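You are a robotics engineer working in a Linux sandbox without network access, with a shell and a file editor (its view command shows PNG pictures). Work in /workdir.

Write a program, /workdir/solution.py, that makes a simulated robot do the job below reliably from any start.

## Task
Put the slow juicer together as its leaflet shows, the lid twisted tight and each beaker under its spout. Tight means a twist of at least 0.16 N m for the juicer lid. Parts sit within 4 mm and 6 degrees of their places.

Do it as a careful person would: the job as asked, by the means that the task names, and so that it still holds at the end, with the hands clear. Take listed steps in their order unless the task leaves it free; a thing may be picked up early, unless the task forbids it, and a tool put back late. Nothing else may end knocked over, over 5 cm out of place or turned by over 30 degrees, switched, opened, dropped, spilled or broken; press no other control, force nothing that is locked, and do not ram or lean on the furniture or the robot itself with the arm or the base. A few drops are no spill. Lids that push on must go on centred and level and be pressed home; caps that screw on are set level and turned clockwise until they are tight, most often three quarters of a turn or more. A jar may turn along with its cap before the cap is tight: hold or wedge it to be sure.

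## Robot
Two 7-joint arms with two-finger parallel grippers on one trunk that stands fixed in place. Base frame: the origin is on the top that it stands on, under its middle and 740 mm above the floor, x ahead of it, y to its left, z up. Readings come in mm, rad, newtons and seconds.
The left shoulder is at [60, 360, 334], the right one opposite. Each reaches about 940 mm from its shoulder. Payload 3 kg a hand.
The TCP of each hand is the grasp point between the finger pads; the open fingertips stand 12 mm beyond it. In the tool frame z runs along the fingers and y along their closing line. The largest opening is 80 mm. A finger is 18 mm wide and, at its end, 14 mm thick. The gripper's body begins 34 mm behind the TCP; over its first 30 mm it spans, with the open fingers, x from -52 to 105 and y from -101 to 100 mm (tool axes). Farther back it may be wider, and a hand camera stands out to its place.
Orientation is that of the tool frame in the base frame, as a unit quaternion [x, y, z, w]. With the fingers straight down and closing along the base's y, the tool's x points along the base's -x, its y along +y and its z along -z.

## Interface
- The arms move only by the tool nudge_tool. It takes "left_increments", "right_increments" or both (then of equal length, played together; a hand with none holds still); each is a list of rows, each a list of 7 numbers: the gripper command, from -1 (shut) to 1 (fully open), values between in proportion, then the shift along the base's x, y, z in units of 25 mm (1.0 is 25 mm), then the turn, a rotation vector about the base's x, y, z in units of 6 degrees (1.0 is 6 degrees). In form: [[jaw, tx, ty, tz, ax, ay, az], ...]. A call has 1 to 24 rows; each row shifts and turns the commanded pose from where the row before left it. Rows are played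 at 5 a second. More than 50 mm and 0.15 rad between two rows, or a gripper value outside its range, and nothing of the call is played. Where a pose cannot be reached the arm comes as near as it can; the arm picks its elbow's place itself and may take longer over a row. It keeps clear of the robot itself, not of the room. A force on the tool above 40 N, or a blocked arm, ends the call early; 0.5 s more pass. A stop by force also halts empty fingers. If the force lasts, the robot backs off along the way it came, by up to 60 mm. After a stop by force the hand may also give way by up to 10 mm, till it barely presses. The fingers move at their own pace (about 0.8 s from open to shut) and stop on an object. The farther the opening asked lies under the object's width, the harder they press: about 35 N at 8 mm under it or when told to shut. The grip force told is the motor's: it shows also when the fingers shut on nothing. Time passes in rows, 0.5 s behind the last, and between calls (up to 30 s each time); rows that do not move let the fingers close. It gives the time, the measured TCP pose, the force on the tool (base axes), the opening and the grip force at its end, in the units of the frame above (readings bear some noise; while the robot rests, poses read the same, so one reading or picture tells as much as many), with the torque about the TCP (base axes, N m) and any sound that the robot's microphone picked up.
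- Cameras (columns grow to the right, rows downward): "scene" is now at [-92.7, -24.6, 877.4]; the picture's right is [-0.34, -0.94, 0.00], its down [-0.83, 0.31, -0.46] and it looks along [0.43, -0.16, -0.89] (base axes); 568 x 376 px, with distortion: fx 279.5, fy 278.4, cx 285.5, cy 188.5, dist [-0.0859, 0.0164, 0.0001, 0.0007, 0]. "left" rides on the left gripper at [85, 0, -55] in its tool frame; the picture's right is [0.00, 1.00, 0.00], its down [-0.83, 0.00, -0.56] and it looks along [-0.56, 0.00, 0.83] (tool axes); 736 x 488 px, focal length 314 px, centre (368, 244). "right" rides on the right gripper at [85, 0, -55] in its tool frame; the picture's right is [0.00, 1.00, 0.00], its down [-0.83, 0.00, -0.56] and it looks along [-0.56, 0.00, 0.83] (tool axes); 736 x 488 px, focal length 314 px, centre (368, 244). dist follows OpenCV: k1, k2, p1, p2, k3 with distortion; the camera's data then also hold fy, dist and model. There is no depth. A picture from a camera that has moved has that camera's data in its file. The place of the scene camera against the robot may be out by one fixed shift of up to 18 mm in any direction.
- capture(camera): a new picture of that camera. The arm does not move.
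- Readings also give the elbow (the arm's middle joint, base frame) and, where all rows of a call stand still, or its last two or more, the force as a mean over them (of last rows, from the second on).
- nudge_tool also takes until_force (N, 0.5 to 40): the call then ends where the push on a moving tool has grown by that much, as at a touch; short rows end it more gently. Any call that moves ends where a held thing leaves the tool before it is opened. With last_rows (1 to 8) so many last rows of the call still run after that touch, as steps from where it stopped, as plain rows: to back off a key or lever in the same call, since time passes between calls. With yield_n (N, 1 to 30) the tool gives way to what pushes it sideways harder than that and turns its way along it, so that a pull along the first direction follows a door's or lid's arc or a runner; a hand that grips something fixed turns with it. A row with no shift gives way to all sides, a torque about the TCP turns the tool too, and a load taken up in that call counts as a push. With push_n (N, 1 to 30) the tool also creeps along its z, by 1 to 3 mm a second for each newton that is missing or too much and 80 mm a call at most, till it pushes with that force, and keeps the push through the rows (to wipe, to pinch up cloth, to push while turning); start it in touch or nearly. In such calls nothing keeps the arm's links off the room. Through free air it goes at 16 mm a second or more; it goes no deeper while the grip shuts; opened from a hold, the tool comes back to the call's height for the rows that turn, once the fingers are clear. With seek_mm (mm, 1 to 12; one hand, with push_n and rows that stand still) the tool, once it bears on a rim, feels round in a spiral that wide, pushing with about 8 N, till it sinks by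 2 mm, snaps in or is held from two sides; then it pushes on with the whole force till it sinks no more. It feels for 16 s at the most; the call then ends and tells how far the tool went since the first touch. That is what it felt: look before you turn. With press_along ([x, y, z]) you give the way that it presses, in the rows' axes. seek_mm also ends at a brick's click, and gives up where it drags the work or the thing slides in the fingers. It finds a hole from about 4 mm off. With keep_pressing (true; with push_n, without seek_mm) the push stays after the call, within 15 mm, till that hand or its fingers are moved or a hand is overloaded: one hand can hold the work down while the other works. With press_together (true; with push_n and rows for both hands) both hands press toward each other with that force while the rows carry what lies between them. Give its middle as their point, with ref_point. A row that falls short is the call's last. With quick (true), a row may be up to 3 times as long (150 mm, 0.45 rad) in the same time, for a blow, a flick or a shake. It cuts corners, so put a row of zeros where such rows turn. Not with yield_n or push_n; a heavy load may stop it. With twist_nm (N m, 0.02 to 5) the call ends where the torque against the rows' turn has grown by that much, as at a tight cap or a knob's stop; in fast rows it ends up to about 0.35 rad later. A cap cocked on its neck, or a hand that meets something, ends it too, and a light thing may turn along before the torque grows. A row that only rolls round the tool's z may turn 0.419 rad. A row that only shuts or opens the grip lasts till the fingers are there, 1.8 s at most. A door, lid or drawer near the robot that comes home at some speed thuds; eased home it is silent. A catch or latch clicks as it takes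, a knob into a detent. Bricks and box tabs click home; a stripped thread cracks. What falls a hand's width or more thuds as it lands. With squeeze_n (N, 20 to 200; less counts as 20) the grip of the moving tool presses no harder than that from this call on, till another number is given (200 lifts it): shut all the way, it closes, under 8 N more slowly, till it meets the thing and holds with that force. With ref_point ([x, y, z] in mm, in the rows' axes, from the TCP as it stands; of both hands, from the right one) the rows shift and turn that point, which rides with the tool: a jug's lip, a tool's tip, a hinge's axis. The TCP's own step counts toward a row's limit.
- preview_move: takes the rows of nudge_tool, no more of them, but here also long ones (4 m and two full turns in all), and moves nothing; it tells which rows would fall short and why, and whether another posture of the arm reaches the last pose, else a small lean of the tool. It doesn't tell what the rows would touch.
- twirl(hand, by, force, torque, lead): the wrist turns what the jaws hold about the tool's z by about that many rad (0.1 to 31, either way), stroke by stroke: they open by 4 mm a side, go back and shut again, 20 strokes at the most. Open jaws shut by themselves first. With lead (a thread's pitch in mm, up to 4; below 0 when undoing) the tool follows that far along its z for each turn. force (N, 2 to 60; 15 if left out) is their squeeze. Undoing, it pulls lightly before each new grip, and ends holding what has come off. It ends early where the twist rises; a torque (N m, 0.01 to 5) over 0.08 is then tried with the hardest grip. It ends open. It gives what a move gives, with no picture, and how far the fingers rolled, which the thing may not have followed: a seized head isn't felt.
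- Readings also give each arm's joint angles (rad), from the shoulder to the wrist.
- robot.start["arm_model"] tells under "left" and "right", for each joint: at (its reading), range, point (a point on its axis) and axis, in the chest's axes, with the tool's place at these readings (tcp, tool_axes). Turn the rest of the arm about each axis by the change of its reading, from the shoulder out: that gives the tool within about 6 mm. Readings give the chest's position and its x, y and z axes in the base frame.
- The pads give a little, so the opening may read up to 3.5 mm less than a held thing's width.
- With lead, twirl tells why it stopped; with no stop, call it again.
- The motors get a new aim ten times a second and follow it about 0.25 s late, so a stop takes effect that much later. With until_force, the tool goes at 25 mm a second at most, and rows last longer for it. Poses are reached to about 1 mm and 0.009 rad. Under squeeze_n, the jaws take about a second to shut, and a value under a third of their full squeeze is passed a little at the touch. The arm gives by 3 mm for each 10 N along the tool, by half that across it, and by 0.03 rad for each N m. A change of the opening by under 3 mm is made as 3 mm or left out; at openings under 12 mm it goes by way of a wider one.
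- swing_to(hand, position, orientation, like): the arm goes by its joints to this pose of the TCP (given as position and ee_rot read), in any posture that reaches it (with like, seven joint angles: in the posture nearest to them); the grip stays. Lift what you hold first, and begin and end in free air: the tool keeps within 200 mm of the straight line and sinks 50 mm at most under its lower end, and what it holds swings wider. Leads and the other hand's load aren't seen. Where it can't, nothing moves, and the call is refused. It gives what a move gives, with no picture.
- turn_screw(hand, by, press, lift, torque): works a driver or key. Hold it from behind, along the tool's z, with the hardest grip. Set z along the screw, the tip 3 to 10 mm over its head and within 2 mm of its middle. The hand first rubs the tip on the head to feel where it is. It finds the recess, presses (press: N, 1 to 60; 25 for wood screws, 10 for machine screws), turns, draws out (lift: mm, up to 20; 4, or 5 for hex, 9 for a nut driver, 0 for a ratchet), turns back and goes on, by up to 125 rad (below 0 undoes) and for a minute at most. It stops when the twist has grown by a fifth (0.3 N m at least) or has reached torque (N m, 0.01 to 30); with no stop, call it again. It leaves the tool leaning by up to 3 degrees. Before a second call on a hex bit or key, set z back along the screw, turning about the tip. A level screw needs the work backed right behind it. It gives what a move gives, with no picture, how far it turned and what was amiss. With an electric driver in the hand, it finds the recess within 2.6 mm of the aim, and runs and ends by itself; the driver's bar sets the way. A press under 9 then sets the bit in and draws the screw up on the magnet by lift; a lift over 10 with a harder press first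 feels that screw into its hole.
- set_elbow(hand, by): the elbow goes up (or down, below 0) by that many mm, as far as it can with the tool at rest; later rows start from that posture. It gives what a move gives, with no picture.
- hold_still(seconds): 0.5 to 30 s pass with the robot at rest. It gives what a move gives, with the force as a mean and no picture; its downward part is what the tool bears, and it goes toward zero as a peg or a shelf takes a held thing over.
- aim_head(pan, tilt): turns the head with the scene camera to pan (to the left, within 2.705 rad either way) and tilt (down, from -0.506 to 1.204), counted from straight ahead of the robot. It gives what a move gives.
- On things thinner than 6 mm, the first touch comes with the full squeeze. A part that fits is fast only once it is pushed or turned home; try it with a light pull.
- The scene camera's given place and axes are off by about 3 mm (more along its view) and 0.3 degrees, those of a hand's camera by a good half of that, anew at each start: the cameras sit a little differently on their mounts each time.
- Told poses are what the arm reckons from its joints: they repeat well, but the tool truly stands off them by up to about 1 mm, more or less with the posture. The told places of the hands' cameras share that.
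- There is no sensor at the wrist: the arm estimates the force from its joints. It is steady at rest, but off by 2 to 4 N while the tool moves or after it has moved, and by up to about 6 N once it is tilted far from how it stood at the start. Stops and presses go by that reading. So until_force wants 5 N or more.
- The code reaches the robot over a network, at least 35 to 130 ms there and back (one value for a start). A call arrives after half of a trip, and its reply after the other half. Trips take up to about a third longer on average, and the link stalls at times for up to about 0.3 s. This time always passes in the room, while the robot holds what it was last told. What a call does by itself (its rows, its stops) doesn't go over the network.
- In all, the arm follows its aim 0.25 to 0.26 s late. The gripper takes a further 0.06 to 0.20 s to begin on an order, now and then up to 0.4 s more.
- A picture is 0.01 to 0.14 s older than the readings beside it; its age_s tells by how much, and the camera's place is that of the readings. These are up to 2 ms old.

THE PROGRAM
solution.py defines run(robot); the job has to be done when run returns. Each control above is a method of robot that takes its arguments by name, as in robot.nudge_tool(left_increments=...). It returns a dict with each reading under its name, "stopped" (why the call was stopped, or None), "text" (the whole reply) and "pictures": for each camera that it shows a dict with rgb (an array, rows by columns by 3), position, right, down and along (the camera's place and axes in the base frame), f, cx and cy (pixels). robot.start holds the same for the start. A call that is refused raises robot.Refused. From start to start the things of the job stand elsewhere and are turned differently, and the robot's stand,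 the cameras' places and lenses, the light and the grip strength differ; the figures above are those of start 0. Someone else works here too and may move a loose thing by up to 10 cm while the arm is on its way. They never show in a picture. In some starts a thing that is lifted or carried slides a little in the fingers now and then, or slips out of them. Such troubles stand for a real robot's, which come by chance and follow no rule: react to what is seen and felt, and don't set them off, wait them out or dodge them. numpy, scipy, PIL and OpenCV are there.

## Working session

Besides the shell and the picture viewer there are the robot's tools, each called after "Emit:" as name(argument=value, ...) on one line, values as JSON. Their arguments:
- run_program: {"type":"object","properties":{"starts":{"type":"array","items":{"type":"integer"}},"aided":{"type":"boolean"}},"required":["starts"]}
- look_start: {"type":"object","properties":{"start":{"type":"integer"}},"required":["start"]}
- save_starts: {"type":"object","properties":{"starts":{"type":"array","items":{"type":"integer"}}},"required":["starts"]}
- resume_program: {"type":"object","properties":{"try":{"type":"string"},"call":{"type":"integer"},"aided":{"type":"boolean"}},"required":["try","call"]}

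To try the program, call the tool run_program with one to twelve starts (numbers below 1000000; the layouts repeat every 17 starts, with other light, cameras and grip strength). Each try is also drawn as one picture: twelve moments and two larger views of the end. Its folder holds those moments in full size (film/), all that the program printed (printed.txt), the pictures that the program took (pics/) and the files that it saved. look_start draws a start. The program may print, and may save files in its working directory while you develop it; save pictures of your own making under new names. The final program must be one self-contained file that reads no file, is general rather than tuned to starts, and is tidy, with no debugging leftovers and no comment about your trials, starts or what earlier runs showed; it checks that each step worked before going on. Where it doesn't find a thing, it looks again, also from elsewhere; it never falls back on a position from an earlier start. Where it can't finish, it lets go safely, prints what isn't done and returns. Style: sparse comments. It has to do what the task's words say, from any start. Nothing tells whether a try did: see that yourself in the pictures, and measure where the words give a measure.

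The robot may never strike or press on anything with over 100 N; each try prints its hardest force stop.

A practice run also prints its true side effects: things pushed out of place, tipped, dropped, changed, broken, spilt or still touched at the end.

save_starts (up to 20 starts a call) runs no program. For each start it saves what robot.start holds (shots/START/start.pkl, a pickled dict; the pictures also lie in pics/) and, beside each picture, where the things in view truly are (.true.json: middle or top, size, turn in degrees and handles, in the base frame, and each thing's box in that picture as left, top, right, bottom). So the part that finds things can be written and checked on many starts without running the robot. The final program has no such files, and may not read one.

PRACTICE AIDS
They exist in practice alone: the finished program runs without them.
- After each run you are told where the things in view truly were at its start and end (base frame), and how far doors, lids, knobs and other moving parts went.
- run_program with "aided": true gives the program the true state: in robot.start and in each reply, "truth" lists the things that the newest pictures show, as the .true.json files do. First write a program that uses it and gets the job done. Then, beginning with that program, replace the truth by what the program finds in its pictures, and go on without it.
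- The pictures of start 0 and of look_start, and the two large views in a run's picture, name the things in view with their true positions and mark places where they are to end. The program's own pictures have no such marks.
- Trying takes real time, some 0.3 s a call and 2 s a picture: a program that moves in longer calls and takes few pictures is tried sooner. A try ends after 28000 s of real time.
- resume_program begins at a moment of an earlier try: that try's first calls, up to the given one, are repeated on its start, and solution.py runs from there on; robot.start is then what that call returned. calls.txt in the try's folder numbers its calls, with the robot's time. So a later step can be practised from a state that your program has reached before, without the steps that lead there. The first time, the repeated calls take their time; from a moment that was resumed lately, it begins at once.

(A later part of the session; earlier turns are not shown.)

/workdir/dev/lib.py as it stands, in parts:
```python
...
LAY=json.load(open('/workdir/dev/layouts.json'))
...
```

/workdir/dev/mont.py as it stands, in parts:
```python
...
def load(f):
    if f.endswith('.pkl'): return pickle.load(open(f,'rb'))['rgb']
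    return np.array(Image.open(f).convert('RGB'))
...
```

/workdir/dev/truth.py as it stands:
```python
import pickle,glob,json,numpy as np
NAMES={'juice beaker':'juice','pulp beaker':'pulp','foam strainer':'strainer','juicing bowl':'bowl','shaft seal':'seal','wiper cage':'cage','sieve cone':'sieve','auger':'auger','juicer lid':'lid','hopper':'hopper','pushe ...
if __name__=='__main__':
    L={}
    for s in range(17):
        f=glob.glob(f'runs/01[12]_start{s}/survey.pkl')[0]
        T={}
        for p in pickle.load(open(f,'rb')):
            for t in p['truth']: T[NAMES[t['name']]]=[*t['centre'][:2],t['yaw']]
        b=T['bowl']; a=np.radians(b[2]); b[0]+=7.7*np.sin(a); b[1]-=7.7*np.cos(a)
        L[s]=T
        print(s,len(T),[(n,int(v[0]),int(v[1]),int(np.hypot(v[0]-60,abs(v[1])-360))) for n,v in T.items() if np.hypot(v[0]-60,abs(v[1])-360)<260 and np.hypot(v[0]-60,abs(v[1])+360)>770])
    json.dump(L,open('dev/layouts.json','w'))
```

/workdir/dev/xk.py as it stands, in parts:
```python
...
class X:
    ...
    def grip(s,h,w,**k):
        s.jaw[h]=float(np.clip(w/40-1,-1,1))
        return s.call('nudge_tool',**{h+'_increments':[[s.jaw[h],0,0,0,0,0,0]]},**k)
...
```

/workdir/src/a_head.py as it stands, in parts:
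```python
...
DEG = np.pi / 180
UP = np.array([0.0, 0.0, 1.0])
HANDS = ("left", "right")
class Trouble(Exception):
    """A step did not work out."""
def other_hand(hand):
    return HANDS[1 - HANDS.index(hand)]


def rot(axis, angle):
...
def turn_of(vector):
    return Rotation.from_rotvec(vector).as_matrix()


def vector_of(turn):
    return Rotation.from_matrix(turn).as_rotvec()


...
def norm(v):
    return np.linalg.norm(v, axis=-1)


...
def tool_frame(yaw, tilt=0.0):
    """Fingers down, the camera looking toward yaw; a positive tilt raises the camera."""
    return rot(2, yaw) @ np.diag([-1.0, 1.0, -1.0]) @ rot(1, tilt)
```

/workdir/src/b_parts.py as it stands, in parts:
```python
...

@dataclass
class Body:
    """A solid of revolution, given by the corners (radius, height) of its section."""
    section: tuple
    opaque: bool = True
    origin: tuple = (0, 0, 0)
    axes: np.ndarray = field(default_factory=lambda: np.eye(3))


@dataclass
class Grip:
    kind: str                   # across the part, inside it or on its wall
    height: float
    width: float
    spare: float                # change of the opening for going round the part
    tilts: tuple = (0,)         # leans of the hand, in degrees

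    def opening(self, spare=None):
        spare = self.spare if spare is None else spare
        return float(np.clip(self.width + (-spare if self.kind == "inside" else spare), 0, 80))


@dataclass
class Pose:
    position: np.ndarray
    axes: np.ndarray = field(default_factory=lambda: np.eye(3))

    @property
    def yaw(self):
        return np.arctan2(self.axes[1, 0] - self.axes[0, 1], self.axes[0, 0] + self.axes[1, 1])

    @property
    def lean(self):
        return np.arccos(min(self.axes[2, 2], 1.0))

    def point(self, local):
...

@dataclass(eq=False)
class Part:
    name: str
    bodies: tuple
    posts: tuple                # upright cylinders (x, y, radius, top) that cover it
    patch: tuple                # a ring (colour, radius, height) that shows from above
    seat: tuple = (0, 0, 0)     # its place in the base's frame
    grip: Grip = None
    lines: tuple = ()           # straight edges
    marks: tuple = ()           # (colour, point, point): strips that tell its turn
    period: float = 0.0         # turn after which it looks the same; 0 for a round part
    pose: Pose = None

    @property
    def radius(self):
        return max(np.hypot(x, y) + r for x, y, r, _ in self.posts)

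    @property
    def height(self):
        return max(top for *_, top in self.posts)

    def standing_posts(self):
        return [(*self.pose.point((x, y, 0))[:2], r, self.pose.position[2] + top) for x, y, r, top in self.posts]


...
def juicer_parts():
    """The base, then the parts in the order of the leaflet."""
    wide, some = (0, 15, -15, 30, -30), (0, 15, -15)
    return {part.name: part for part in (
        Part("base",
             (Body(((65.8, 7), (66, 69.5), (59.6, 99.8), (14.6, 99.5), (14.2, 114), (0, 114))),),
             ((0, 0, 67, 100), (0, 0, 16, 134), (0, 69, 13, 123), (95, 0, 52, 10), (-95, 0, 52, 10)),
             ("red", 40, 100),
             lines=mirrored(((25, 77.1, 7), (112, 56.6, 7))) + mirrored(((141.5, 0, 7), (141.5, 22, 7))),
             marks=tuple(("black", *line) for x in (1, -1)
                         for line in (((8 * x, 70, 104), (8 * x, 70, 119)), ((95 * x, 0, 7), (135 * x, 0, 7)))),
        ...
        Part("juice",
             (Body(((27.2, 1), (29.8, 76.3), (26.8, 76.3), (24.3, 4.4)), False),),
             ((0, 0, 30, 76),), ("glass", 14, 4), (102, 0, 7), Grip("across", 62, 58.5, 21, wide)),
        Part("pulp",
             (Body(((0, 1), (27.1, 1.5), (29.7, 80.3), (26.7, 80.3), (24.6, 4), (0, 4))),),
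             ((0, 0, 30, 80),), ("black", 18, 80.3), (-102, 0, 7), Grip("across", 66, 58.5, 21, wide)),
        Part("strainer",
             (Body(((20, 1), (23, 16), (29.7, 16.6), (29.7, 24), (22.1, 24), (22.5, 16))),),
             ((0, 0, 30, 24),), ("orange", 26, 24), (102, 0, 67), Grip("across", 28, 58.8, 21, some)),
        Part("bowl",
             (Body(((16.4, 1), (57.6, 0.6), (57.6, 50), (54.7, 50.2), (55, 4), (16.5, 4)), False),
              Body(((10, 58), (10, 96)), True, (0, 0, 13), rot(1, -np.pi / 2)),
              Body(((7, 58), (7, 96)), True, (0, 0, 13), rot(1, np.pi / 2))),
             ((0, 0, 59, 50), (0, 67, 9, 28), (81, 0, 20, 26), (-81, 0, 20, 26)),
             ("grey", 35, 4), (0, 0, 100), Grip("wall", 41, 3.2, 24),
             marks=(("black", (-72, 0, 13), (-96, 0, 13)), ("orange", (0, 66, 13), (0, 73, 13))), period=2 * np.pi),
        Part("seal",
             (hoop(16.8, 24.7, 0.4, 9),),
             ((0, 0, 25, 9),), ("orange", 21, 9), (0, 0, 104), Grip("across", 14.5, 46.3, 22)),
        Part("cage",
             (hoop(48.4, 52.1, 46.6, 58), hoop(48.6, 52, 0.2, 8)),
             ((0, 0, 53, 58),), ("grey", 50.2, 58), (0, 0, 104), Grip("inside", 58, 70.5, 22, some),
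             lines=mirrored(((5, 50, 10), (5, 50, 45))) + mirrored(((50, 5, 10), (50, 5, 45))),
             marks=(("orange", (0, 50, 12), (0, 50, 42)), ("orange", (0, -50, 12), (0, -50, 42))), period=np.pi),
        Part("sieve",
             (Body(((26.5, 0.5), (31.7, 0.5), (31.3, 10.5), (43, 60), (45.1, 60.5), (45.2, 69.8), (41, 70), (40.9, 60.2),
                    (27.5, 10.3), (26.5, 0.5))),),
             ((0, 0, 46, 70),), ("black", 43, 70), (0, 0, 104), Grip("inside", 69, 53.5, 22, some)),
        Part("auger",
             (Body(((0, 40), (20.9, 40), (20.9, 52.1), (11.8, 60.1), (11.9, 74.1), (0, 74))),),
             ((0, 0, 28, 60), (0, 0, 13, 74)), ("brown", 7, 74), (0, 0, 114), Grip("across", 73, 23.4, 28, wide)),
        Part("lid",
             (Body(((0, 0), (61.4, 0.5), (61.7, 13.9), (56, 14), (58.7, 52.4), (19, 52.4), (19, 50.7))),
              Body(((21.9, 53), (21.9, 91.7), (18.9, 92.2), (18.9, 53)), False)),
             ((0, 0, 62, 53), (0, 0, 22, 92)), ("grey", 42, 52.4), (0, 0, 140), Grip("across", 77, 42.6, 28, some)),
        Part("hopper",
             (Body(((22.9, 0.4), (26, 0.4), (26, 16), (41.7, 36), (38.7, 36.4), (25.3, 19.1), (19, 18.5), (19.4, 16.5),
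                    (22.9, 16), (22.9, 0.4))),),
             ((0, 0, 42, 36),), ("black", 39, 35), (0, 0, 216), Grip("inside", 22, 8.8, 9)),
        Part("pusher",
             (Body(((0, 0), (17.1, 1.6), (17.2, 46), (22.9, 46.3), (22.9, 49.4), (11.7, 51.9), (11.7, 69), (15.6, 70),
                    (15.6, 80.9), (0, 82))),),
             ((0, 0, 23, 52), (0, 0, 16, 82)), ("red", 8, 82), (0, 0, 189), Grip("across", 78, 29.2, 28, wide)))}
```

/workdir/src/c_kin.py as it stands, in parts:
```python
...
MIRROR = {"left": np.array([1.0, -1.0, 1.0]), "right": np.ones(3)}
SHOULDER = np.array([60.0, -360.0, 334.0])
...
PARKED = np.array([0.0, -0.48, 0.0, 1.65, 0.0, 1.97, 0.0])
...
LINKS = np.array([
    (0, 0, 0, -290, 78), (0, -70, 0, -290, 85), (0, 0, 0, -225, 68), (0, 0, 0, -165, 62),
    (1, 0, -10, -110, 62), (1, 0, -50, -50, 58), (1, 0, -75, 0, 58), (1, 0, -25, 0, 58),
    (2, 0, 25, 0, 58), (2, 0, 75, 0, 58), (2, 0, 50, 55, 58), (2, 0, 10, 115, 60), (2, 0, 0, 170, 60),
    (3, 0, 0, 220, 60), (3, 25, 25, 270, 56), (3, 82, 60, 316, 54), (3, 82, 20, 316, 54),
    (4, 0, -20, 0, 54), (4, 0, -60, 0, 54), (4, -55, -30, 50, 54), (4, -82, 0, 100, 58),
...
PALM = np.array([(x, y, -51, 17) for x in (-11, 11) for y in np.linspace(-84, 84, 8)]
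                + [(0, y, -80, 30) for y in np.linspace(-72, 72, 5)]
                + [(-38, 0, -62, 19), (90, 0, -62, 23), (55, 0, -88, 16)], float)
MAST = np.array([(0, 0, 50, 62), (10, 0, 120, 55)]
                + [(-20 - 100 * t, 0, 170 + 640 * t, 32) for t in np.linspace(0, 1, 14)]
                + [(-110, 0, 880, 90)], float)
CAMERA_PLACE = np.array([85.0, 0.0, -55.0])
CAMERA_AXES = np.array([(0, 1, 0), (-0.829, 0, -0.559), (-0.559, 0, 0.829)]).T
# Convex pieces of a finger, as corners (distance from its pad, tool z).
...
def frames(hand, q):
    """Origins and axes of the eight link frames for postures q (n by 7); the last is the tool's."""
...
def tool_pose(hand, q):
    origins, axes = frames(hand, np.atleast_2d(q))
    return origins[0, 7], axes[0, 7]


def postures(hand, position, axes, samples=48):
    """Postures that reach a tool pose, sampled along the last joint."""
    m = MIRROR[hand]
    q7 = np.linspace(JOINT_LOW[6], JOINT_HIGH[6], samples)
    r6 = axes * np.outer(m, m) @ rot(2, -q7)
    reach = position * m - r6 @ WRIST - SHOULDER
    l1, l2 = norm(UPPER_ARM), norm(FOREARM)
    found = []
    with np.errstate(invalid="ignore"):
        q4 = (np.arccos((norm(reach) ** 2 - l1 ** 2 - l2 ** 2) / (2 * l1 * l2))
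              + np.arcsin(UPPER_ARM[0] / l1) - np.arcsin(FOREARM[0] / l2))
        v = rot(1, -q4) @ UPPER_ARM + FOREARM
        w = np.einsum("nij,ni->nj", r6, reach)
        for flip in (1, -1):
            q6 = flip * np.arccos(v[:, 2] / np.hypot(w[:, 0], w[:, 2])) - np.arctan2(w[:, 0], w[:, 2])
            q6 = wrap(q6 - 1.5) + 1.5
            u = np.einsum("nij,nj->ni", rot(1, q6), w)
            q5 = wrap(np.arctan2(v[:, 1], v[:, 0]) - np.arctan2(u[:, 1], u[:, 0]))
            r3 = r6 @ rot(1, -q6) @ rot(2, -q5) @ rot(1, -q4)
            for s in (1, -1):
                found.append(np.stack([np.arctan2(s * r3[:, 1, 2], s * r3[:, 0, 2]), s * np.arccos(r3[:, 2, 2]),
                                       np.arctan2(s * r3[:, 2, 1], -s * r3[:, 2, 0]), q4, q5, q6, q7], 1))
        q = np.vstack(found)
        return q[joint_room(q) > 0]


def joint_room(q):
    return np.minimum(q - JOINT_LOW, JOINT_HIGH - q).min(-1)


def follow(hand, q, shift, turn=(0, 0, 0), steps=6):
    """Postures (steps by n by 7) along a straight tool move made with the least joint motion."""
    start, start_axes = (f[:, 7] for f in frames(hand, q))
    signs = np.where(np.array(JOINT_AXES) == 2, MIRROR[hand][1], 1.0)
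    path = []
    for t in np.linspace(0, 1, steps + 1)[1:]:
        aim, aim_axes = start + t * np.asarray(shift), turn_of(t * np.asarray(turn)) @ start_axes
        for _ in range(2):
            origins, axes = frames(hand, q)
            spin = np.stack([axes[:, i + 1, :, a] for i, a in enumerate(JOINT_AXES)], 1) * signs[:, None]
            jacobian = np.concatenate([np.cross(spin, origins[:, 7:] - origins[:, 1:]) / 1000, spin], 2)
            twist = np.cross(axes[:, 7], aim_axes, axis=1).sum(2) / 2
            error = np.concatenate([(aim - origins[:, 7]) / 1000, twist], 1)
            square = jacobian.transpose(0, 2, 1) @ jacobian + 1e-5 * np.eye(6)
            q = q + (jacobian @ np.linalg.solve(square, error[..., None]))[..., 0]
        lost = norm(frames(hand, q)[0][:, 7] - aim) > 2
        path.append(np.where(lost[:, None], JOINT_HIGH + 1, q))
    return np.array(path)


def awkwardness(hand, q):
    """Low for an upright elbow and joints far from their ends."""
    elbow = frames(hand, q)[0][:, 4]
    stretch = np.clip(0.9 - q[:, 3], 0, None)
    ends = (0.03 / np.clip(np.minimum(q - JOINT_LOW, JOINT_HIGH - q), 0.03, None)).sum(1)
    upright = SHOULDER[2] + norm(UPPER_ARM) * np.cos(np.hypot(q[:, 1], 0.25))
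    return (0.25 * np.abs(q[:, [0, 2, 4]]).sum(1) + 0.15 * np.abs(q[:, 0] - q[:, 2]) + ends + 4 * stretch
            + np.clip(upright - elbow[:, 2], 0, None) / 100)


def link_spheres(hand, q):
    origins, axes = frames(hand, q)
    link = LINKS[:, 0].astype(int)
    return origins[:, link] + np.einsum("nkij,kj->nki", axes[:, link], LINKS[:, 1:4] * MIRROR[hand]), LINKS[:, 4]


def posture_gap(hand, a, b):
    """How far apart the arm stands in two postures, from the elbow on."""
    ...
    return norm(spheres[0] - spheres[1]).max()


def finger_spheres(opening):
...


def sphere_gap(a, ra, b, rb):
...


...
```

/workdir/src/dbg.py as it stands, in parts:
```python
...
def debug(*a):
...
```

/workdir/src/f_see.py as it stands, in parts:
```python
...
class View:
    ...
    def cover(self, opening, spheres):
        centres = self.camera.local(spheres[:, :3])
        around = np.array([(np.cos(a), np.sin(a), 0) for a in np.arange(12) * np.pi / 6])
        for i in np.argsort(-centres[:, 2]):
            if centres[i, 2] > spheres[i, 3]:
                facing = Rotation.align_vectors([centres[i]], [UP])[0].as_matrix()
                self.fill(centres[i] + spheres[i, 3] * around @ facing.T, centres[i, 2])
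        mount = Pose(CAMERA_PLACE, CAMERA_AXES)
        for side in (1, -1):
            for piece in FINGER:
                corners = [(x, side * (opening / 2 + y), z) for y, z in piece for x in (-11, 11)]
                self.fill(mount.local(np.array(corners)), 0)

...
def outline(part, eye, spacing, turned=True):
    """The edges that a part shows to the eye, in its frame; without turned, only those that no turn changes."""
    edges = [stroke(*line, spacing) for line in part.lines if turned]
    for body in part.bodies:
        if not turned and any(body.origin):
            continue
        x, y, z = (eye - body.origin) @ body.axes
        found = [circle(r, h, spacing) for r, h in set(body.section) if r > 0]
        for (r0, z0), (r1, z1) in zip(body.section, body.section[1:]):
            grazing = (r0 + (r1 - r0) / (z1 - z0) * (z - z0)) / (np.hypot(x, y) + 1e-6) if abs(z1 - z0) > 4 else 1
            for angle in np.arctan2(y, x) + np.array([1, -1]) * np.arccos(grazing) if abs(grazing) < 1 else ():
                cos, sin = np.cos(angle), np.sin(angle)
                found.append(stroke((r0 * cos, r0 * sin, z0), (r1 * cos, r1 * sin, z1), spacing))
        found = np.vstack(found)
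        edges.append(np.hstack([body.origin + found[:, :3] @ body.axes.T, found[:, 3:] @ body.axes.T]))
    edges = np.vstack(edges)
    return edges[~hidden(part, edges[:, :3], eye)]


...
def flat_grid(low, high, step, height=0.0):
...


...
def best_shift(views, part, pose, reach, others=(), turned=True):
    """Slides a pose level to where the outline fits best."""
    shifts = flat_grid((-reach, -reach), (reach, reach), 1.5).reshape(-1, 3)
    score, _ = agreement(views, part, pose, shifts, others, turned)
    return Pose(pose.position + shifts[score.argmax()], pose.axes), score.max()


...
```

```bash
cd /workdir && python - <<'E'
import re
s=open('src/b_parts.py').read()
a=s.index('@dataclass\nclass Pose:'); b=s.index('@dataclass(eq=False)\nclass Part')
s=s[:a]+s[b:]
s=s.replace("@dataclass\nclass Body:","@dataclass(eq=False)\nclass Body:")
s=s.replace('''    tilts: tuple = (0,)         # leans of the hand, in degrees
''','''    tilts: tuple = (0,)         # leans of the hand, in degrees, with which the part goes in
    other_tilts: tuple = ()     # leans that only serve to fetch it from a tight spot
''')
s=s.replace('wide, some = (0, 15, -15, 30, -30), (0, 15, -15)','wide, some = (0, 15, -15, 30, -30, 45), (0, 15, -15)')
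s=s.replace('Grip("across", 28, 58.8, 21, some)','Grip("across", 28, 58.8, 21, some, (30, -30))')
s=s.replace('Grip("across", 14.5, 46.3, 22)','Grip("across", 14.5, 46.3, 22, (0,), wide[1:5])')
s=s.replace('Grip("across", 73, 23.4, 28, wide)','Grip("across", 73, 23.4, 28, (0,), wide[1:])')
s=s.replace('Grip("across", 77, 42.6, 28, some)','Grip("across", 77, 42.6, 28, (0,), wide[1:5])')
s=s.replace('''    pose: Pose = None
''','''    pose: Pose = None           # where it stands, if that is known
''')
open('src/b_parts.py','w').write(s)
s=open('src/a_head.py').read()
s+='''

@dataclass
class Pose:
    position: np.ndarray
    axes: np.ndarray = field(default_factory=lambda: np.eye(3))

    @property
    def yaw(self):
        return np.arctan2(self.axes[1, 0] - self.axes[0, 1], self.axes[0, 0] + self.axes[1, 1])

    @property
    def lean(self):
        return np.arccos(min(self.axes[2, 2], 1.0))

    @property
    def inverse(self):
        return Pose(-self.position @ self.axes, self.axes.T)

    def __matmul__(self, other):
        return Pose(self.point(other.position), self.axes @ other.axes)

    def point(self, local):
        return self.position + np.asarray(local, float) @ self.axes.T

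    def local(self, point):
        return (point - self.position) @ self.axes

    def raised(self, by):
        return Pose(self.position + by * UP, self.axes)


def upright(position, yaw=0.0):
    return Pose(np.array(position, float), rot(2, yaw))
'''
open('src/a_head.py','w').write(s)

s=open('src/c_kin.py').read()
s=s.replace("    return origins[0, 7], axes[0, 7]","    return Pose(origins[0, 7], axes[0, 7])")
s=s.replace("def postures(hand, position, axes, samples=48):","def postures(hand, tool, samples=48):")
s=s.replace("r6 = axes * np.outer","r6 = tool.axes * np.outer").replace("reach = position * m","reach = tool.position * m")
s=s.replace("def follow(hand, q, shift, turn=(0, 0, 0), steps=6):","def follow(hand, q, shift, steps):")
s=s.replace("start, start_axes = (f[:, 7] for f in frames(hand, q))","start, aim_axes = (f[:, 7] for f in frames(hand, q))")
s=s.replace("aim, aim_axes = start + t * np.asarray(shift), turn_of(t * np.asarray(turn)) @ start_axes","aim = start + t * shift")
s=s.replace("    upright = SHOULDER[2]","    highest = SHOULDER[2]").replace("np.clip(upright - elbow","np.clip(highest - elbow")
s=s.replace("CAMERA_PLACE = np.array([85.0, 0.0, -55.0])\nCAMERA_AXES = np.array([(0, 1, 0), (-0.829, 0, -0.559), (-0.559, 0, 0.829)]).T","CAMERA = Pose(np.array([85.0, 0.0, -55.0]), np.array([(0, 1, 0), (-0.829, 0, -0.559), (-0.559, 0, 0.829)]).T)")
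a=s.index('@dataclass\nclass Room')
s=s[:a]+'''def placed_spheres(pose, spheres):
    return np.column_stack([pose.point(spheres[:, :3]), spheres[:, 3]])


def arm_spheres(hand, q):
    hand_spheres = placed_spheres(tool_pose(hand, q), np.vstack([PALM, finger_spheres(80)]))
    centres, radii = link_spheres(hand, q[None])
    return np.vstack([np.column_stack([centres[0], radii]), hand_spheres])


@dataclass
class Room:
    """The walls, the table's left edge and the leaflets (right end, left end, foot)."""
    front: float = 735.0
    side: float = -535.0
    edge: float = 685.0
    leaflets: tuple = ((-2000.0, 2000.0, 515.0),)

    def gap(self, centres, radii):
        x, y, z = np.moveaxis(centres, -1, 0)
        gap = np.minimum(self.front - x, y - self.side) - 6
        for right, left, foot in self.leaflets:
            face = 0.81 * (foot - x) + 0.586 * z
            gap = np.minimum(gap, np.maximum.reduce([face, right - y, y - left, z - 268]) - 4)
        return (gap - radii).min(-1)


def post_gap(centres, radii, posts):
    """Free distance of spheres from upright cylinders (x, y, radius, top)."""
    gap = np.full(centres.shape[:-1], 1000.0)
    for x, y, radius, top in posts:
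        out, over = np.hypot(centres[..., 0] - x, centres[..., 1] - y) - radius, centres[..., 2] - top
        gap = np.minimum(gap, np.hypot(out.clip(0), over.clip(0)) + np.maximum(out, over).clip(None, 0))
    return (gap - radii).min(-1)


def clearance(room, hand, q, other_q, tips, posts, touched=()):
    """Free distance of each posture from the room, the posts and the robot.

    tips: spheres in the tool frame round the fingers and their load; only they may come near the touched posts.
    """
    links, link_radii = link_spheres(hand, q)
    origins, axes = frames(hand, q)
    tool = np.vstack([PALM, tips])
    centres = np.concatenate([links, origins[:, 7:] + tool[:, :3] @ axes[:, 7].transpose(0, 2, 1)], 1)
    link = np.concatenate([LINKS[:, 0], np.full(len(PALM), 8), np.full(len(tips), 9)])
    radii = np.concatenate([link_radii, tool[:, 3]])
    wider = radii + 8 * (link < 8)
    fixed = np.vstack([arm_spheres(other_hand(hand), other_q), MAST])

    def between(a, b):
        return sphere_gap(centres[:, a], radii[a], centres[:, b], radii[b]) - 4

    moving = link >= 2
    body = moving & (link < 9)
    return np.minimum.reduce([
        room.gap(centres[:, moving], wider[moving]),
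        post_gap(centres[:, moving], wider[moving], posts),
        post_gap(centres[:, body], wider[body], touched) + 2,
        (centres[:, body, 2] - wider[body]).min(1),
        sphere_gap(centres[:, moving], radii[moving], fixed[:, :3], fixed[:, 3]) - 10,
        between(link >= 5, link <= 2), between(link >= 8, link == 3)])
'''
open('src/c_kin.py','w').write(s)

s=open('src/f_see.py').read()
s=s.replace("        mount = Pose(CAMERA_PLACE, CAMERA_AXES)\n","").replace("mount.local","CAMERA.local")
s=s.replace('''    shifts = flat_grid((-reach, -reach), (reach, reach), 1.5).reshape(-1, 3)
''','''    nearest = min(norm(view.told.position - pose.position) for view in views)
    shifts = flat_grid((-reach, -reach), (reach, reach), max(nearest / 300, reach / 20)).reshape(-1, 3)
''')
s=s.replace("if not turned and any(body.origin):","if not turned and (norm(body.origin[:2]) > 5 or body.axes[2, 2] < 0.9):")
open('src/f_see.py','w').write(s)
E
cat > src/d_rig.py <<'E'


# ---------------------------------------------------------------- moving

NOTHING = np.zeros((0, 4))
# Swings stay above every loose part, wherever it may have been moved to.
BLANKET = (300.0, 0.0, 3000.0, 100.0)


class Rig:
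    """The robot's controls, with planning round what is known of the room."""

    def __init__(self, robot, parts):
        self.robot, self.parts = robot, parts
        self.state = robot.start
        self.room = Room()
        self.jaw = {hand: 80.0 for hand in HANDS}
        self.load = {hand: NOTHING for hand in HANDS}
        self.aim = {hand: self.pose(hand) for hand in HANDS}
        self.random = np.random.default_rng(0)

    def read(self, hand, name):
        return np.array(self.state[f"{hand}_{name}"], float)

    def pose(self, hand):
        return Pose(self.read(hand, "position"), Rotation.from_quat(self.read(hand, "ee_rot")).as_matrix())

    def joints(self, hand):
        return self.read(hand, "joint angles")

    def call(self, control, **arguments):
        reply = getattr(self.robot, control)(**arguments)
        if "left_position" in reply:
            self.state = reply
        return reply

    def glide(self, hand, goal, step=40.0, turn_step=0.14, **options):
        """Moves the tool in a straight line. Returns why it stopped early, or None."""
        shift, turn = goal.position - self.aim[hand].position, vector_of(goal.axes @ self.aim[hand].axes.T)
        count = int(max(1, np.ceil(norm(shift) / step), np.ceil(norm(turn) / turn_step)))
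        row = [float(v) for v in (self.jaw[hand] / 40 - 1, *(shift / count / 25), *(turn / count / (6 * DEG)))]
        for done in range(0, count, 24):
            stopped = self.call("nudge_tool", **{f"{hand}_increments": [row] * min(24, count - done)}, **options)["stopped"]
            if stopped:
                break
        now = self.pose(hand)
        astray = norm(now.position - goal.position) > 6 or norm(vector_of(now.axes @ goal.axes.T)) > 0.05
        self.aim[hand] = now if stopped or astray or "push_n" in options else goal
        return stopped

    def lift(self, hand, by, **options):
        return self.glide(hand, self.aim[hand].raised(by), **options)

    def set_jaws(self, hand, opening, squeeze=200):
        self.jaw[hand] = float(np.clip(opening, 0, 80))
        self.glide(hand, self.aim[hand], squeeze_n=squeeze)
        return float(self.read(hand, "opening"))

    def posts(self, parts):
        return [post for part in parts if part.pose for post in part.standing_posts()]

    def free(self, hand, q):
        """Free distance of postures on a swing."""
        tips = np.vstack([finger_spheres(self.read(hand, "opening")), self.load[hand]])
        posts = [BLANKET] + [post for post in self.posts(self.parts) if post[3] > BLANKET[3]]
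        gap = clearance(self.room, hand, q, self.joints(other_hand(hand)), tips, posts)
        return np.where(joint_room(q) > 0.015, gap, -100.0)

    def passable(self, hand, a, b):
        """Whether a plain swing of the joints from a to b is clear and stays near the straight line."""
        t = np.linspace(0, 1, int(np.abs(b - a).max() / 0.05) + 3)[:, None]
        q = a + t * (b - a)
        origins, axes = frames(hand, q)
        tcp = origins[:, 7]
        if norm(tcp - tcp[0] - t * (tcp[-1] - tcp[0])).max() > 170 or tcp[:, 2].min() < min(tcp[[0, -1], 2]) - 35:
            return False
        if axes[:, 7, 2, 2].max() > -0.4:
            return False
        gap = self.free(hand, q)
        ramp = 30 * np.abs(b - a).max()
        needed = np.minimum(20, np.minimum(gap[0] - 2 + ramp * t[:, 0], gap[-1] - 2 + ramp * (1 - t[:, 0])))
        return bool((gap >= needed).all())

    def route(self, hand, start, goal):
        """Postures to swing through, found with two growing trees."""
        if self.passable(hand, start, goal):
            return [goal]
        trees = [[[start]], [[goal]]]
        for attempt in range(900):
            start_or_goal = (start, goal)[attempt % 2]
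            between = start + self.random.random() * (goal - start) if attempt % 3 else start_or_goal
            q = between + self.random.random() * 0.7 * (PARKED - between) + self.random.normal(0, 0.1 + attempt / 800, 7)
            if self.free(hand, q[None])[0] < 21:
                continue
            joined = []
            for tree in trees:
                near = sorted(tree, key=lambda path: norm(path[-1] - q) + 0.5 * len(path))[:3]
                path = next((path for path in near if self.passable(hand, path[-1], q)), None)
                if path:
                    tree.append(path + [q])
                    joined.append(path)
            if len(joined) == 2:
                return joined[0][1:] + [q] + joined[1][::-1]
        return None

    def swing(self, hand, start, goal):
        """Swings along one leg of a route, in halves where the whole is refused."""
        tool = tool_pose(hand, goal)
        try:
            reply = self.call("swing_to", hand=hand, position=tool.position.tolist(), like=goal.tolist(),
                              orientation=Rotation.from_matrix(tool.axes).as_quat().tolist())
        except self.robot.Refused:
            debug("refused", hand, start, goal, tool.position)
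            middle = (start + goal) / 2
            return norm(goal - start) > 0.3 and self.swing(hand, start, middle) and self.swing(hand, middle, goal)
        self.aim[hand] = self.pose(hand) if reply["stopped"] else tool
        if reply["stopped"]:
            raise Trouble(f"a swing of the {hand} arm {reply['stopped']}")
        if posture_gap(hand, self.joints(hand), goal) > 25:
            debug("posture differs", hand, goal, self.joints(hand))
        return posture_gap(hand, self.joints(hand), goal) < 50

    def travel(self, hand, goal):
        """Goes to a posture. Returns whether the arm got there."""
        for _ in range(3):
            route = self.route(hand, self.joints(hand), goal)
            if route is None:
                debug("no route", hand, self.joints(hand), goal)
                return False
            if all(self.swing(hand, self.joints(hand), q) for q in route):
                return True
        return False

    def comfortable(self, hand, tool):
        """The free postures for a tool pose, the most comfortable first."""
        q = postures(hand, tool)
        q = q[joint_room(q) > 0.05]
        if len(q):
            q = q[self.free(hand, q) > 15]
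        return q[np.argsort(awkwardness(hand, q) + 0.1 * norm(q - self.joints(hand)))] if len(q) else q

    def reach(self, hand, tool):
        return any(self.travel(hand, q) for q in self.comfortable(hand, tool)[:2])

    def park(self, hand):
        if posture_gap(hand, self.joints(hand), PARKED) > 50 and not self.travel(hand, PARKED):
            raise Trouble(f"the {hand} arm found no way to its rest")
E
cat > src/e_plan.py <<'E'


# ---------------------------------------------------------------- choosing how to take and set down a part

WALL_RADIUS = 56.2
CARRY_HEIGHT = 140.0
YAWS = np.arange(24) * 15 * DEG
# How far the hand must be able to roll clockwise over the seat, and how far it had better.
ROLLS = {"auger": (80 * DEG, 80 * DEG), "lid": (70 * DEG, 230 * DEG)}


@dataclass
class Way:
    """A straight way down to a tool pose, from a posture at its top."""
    hand: str
    tool: Pose
    top: np.ndarray
    cost: float


@dataclass
class Plan:
    """How to take a part (grasp: the tool's pose in its frame), and where on the table to put it, if not in its seat."""
    grasp: Pose
    take: Way
    spot: Pose = None


def grasps(part, tilt):
    """Tool poses in the part's frame. A leaning hand keeps its lower fingertip corner at the upright hand's height."""
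    for yaw in YAWS:
        axes = tool_frame(yaw, tilt)
        tip = (part.grip.height - 12 + 9 * abs(np.sin(tilt))) * UP
        for side in (1, -1) if part.grip.kind == "wall" else (0,):
            yield Pose(tip - (12 - 6 * (part.height > 20)) * (axes[:, 2] + UP * np.cos(tilt)) + 12 * np.cos(tilt) * UP
                       + side * WALL_RADIUS * axes[:, 1], axes)


def part_spheres(part):
    """Spheres round a part, in its frame."""
    radius = min(part.radius, 22.0)
    angles = np.arange(12) * np.pi / 6
    heights = np.linspace(radius * 0.7, max(part.height - radius * 0.7, radius * 0.7), 2)
    ring = part.radius - radius
    return np.array([(ring * np.cos(a), ring * np.sin(a), z, radius + 2) for a in angles for z in heights])


def roll_room(rig, hand, q, posts):
    """How far the last joint can roll the tool clockwise from each posture."""
    angles = np.arange(0, 250, 20) * DEG
    rolled = (q[:, None] + angles[:, None] * np.eye(7)[6] * MIRROR[hand][1]).reshape(-1, 7)
    clear = (joint_room(rolled) > 0.08) & (clearance(rig.room, hand, rolled, PARKED, NOTHING, posts) > 5)
    return angles[np.cumprod(clear.reshape(len(q), -1), 1).sum(1).clip(1) - 1]


def way_down(rig, hand, tool, rise, opening, touched, roll=None):
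    """The best way down to a tool pose, or None. The fingers may come near the touched parts."""
    q = postures(hand, tool, 40)
    q = q[joint_room(q) > 0.06]
    if not len(q):
        return None
    fingers = finger_spheres(opening)
    near = [part for part in rig.parts if part.pose and norm((part.pose.position - tool.position)[:2]) < 450]
    posts = rig.posts(part for part in near if part not in touched), rig.posts(touched)
    cost = awkwardness(hand, q)
    best = np.argsort(cost)[:30]
    gap = clearance(rig.room, hand, q[best], PARKED, fingers, *posts)
    cost = (cost[best] + np.clip(20 - gap, 0, None) / 10)[gap > 2]
    q = q[best][gap > 2]
    if roll and len(q):
        room = roll_room(rig, hand, q, posts[0])
        q, cost = q[room >= roll[0]], (cost + np.clip(roll[1] - room, 0, None))[room >= roll[0]]
    if not len(q):
        return None
    best = np.argsort(cost)[:6]
    path = follow(hand, q[best], rise * UP, 4)
    gaps = clearance(rig.room, hand, path.reshape(-1, 7), PARKED, fingers, *posts).reshape(4, -1)
    slack = joint_room(path).min(0)
    cost = cost[best] + np.clip(25 - gaps.min(0), 0, None) / 10 + np.clip(0.2 - slack, 0, None) * 10
    cost[(gaps.min(0) < 2) | (gaps[-1] < 6) | (slack < 0.05)] = np.inf
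    return Way(hand, tool, path[-1, cost.argmin()], cost.min()) if np.isfinite(cost.min()) else None


def ways_to_take(rig, part, pose, hand, tilt):
    """(grasp, way) for each clear way to take a part that stands at the pose, the best first."""
    rise = max(CARRY_HEIGHT - pose.position[2], 60)
    ways = [(grasp, way_down(rig, hand, pose @ grasp, rise, part.grip.opening(), [part]))
            for grasp in grasps(part, tilt)]
    return sorted(((grasp, way) for grasp, way in ways if way), key=lambda pair: pair[1].cost)


def ways_to_seat(rig, part, hand, grasp, seat, stack):
    """(part's pose, way) for each clear way to bring a held part to its seat, the best first."""
    on_axis = not any(part.seat[:2])
    touched = [other for other in stack if on_axis or other.seat[:2] == part.seat[:2]]
    tallest = max(other.pose.position[2] + other.height for other in stack)
    rise = tallest + 35 - seat.position[2]
    poses = [seat @ upright((0, 0, 0), yaw) for yaw in (np.arange(0, 6.2, part.period) if part.period else YAWS)]
    ways = [(pose, way_down(rig, hand, pose @ grasp, rise, part.grip.opening(10), touched, ROLLS.get(part.name)))
            for pose in poses]
    return sorted(((pose, way) for pose, way in ways if way), key=lambda pair: pair[1].cost)


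def ways_to_table(rig, part, hand, grasp, spot):
    poses = [spot @ upright((0, 0, 0), yaw) for yaw in YAWS]
    ways = [(pose, way_down(rig, hand, pose @ grasp, CARRY_HEIGHT, part.grip.opening(10), [])) for pose in poses]
    return sorted(((pose, way) for pose, way in ways if way), key=lambda pair: pair[1].cost)


def direct_plan(rig, part, pose, seat, stack):
    """The best plan that brings a part from a pose to its seat in one grip, and its cost."""
    best, least = None, np.inf
    for tilt in np.array(part.grip.tilts) * DEG:
        for hand in HANDS:
            if least < 2.5 + 5 * abs(tilt):
                continue
            for grasp, take in ways_to_take(rig, part, pose, hand, tilt)[:16 if part.period else 1]:
                for _, put in ways_to_seat(rig, part, hand, grasp, seat, stack)[:1]:
                    cost = take.cost + put.cost + 5 * abs(tilt)
                    if cost < least:
                        best, least = Plan(grasp, take), cost
    return best, least


def open_spots(rig, part, around):
    """Free places on the table, the roomy ones near a point first."""
    spots = flat_grid((180, rig.room.side + 120), (rig.room.front - 120, rig.room.edge - 80), 30, 10).reshape(-1, 1, 3)
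    radius = np.array([part.radius])
    posts = rig.posts(other for other in rig.parts if other is not part)
    room = np.minimum(post_gap(spots, radius, posts), rig.room.gap(spots, radius))
    spots, merit = spots[:, 0] * (1, 1, 0), np.minimum(room, 70) - norm(spots[:, 0, :2] - around[:2]) / 8
    chosen = []
    for i in np.argsort(-merit):
        if room[i] > 22 and all(norm(spots[i] - other) > 90 for other in chosen):
            chosen.append(spots[i])
    return chosen


def plan_move(rig, part, seat, stack):
    """A plan that seats the part, or else one that brings it to a better spot on the table."""
    best, least = direct_plan(rig, part, part.pose, seat, stack)
    if least < 9:
        return best
    takes = [(way.cost + 5 * abs(tilt), grasp, way) for hand in HANDS
             for tilt in np.array(part.grip.tilts + part.grip.other_tilts) * DEG
             for grasp, way in ways_to_take(rig, part, part.pose, hand, tilt)[:1]]
    pose, part.pose = part.pose, None
    try:
        for spot in open_spots(rig, part, np.array([380.0, 0.0]))[:6] if takes else ():
            for cost, grasp, take in sorted(takes, key=lambda entry: entry[0])[:3]:
                for there, put in ways_to_table(rig, part, take.hand, grasp, Pose(spot))[:1]:
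                    total = cost + put.cost + direct_plan(rig, part, there, seat, stack)[1]
                    if total < least:
                        best, least = Plan(grasp, take, there), total
            if best and best.spot:
                break
    finally:
        part.pose = pose
    return best
E
cat > dev/t_plan.py <<'E'
exec(open('dev/lib.py').read())
SIDE=[-794,-546,-594,-692,-694,-542,-792,-794,-694,-594,-794,-794,-796,-794,-594,-794,-694]
class R:
    start={f'{h}_{k}':v for h in HANDS for k,v in {'position':[0,0,0],'ee_rot':[0,1,0,0],'joint angles':PARKED,'opening':80}.items()}
def setup(s):
    parts=juicer_parts(); L=LAY[str(s)]
    for n,p in parts.items(): p.pose=upright((*L[n][:2],0),L[n][2]*DEG)
    rig=Rig(R,list(parts.values())); lf=L['leaflet']
    rig.room=Room(745,SIDE[s],SIDE[s]+1220,((lf[1]-216,lf[1]+216,lf[0]-98),(SIDE[s]+1220,3000,530)))
    return rig,parts
if __name__=='__main__':
  for s in map(int,sys.argv[1:]):
    rig,parts=setup(s); stack=[parts['base']]; txt=''; t0=time.time()
    for n,p in list(parts.items())[1:]:
        seat=parts['base'].pose@upright(p.seat)
        for k in range(2):
            pl=plan_move(rig,p,seat,stack)
            if pl is None: txt+=f' {n}:NONE{p.pose.position[:2]}'; break
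            tilt=np.degrees(np.arcsin(-pl.grasp.axes[2,0]))
            if pl.spot is None:
                old=p.pose; p.pose=None; put=ways_to_seat(rig,p,pl.take.hand,pl.grasp,seat,stack)[0][1]; p.pose=old
                if pl.take.cost+put.cost>5 or abs(tilt)>1 or k: txt+=f' {n}:{pl.take.hand[0]}{-tilt:.0f}/{pl.take.cost:.1f}/{put.cost:.1f}'
                break
            txt+=f' {n}:RELAY {pl.take.hand[0]}{-tilt:.0f}/{pl.take.cost:.1f}{p.pose.position[:2]}>{pl.spot.position[:2]}'; p.pose=pl.spot
        p.pose=seat; stack.append(p)
    print(s,f'{time.time()-t0:.0f}s',txt,flush=True)
E
(python dev/t_plan.py 0 1 2 3 4 5 6 7 8 > /tmp/a.txt 2>&1 & python dev/t_plan.py 9 10 11 12 13 14 15 16 > /tmp/b.txt 2>&1; wait); cat /tmp/a.txt /tmp/b.txt
```

```text
0 6s  strainer:r-15/2.2/2.0 seal:l0/4.2/2.5 sieve:l-15/1.3/0.7 auger:RELAY r45/2.0[ 106. -511.]>[420.  46.] auger:l0/0.7/0.8
1 6s  pulp:l-15/2.4/0.6 cage:NONE[201. 439.]
2 7s  pulp:r-15/1.3/1.0 cage:r-15/1.8/0.6 pusher:l15/1.4/0.5
3 23s  juice:RELAY r-15/1.0[133. 184.]>[300.  58.] juice:l15/0.7/3.6 strainer:RELAY r30/1.4[221. 432.]>[300.  58.] strainer:l0/0.8/2.6 auger:RELAY l-30/1.2[ 195. -393.]>[390.  28.] auger:l0/0.7/0.5 hopper:NONE[ 314. -484.]
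4 7s  strainer:r15/2.2/0.7
5 11s  juice:RELAY l0/0.5[445. 549.]>[ 450. -122.] juice:r0/0.6/1.8 pulp:l-15/1.3/0.9 hopper:NONE[ 356. -384.]
6 9s  pulp:r15/1.2/4.2 seal:RELAY r-30/2.8[ 96. 233.]>[390. -12.] seal:l0/0.9/2.5 sieve:l-15/1.6/0.8 auger:RELAY r45/4.1[  85. -496.]>[390. -12.] auger:l0/0.7/0.9
7 6s  sieve:NONE[ 100. -499.] pusher:l-30/2.2/0.5
8 10s  strainer:r-15/1.8/1.9 cage:r-15/1.0/0.5 auger:RELAY l-15/1.3[ 259. -431.]>[240.  86.] auger:l0/1.7/0.6
9 7s  pulp:l-15/1.6/0.8 pusher:l15/1.4/0.4
10 7s  strainer:r-15/1.1/1.3
11 12s  strainer:l15/2.0/0.9 seal:RELAY r-30/3.6[ 99. 243.]>[390.  16.] seal:l0/0.9/2.4 auger:RELAY r30/0.6[ 277. -498.]>[390.  16.] auger:l0/0.7/0.7
12 10s  strainer:r-15/1.9/2.0 sieve:l-15/0.9/0.7 auger:RELAY r30/1.0[ 275. -476.]>[330.  44.] auger:l0/0.6/0.8
13 10s  pulp:RELAY r0/1.6[244. 341.]>[300. -14.] pulp:l0/0.7/1.7 seal:r0/1.1/4.2 sieve:l-15/2.9/0.7 pusher:r15/2.2/0.3
14 7s  pulp:l30/1.3/1.0 strainer:r-15/1.1/0.7 hopper:NONE[ 277. -419.]
15 7s  seal:l0/2.8/2.5 cage:r-15/0.9/0.4 sieve:l-15/1.8/0.7
16 6s  strainer:NONE[ 70. 227.] hopper:NONE[ 188. -597.]
```

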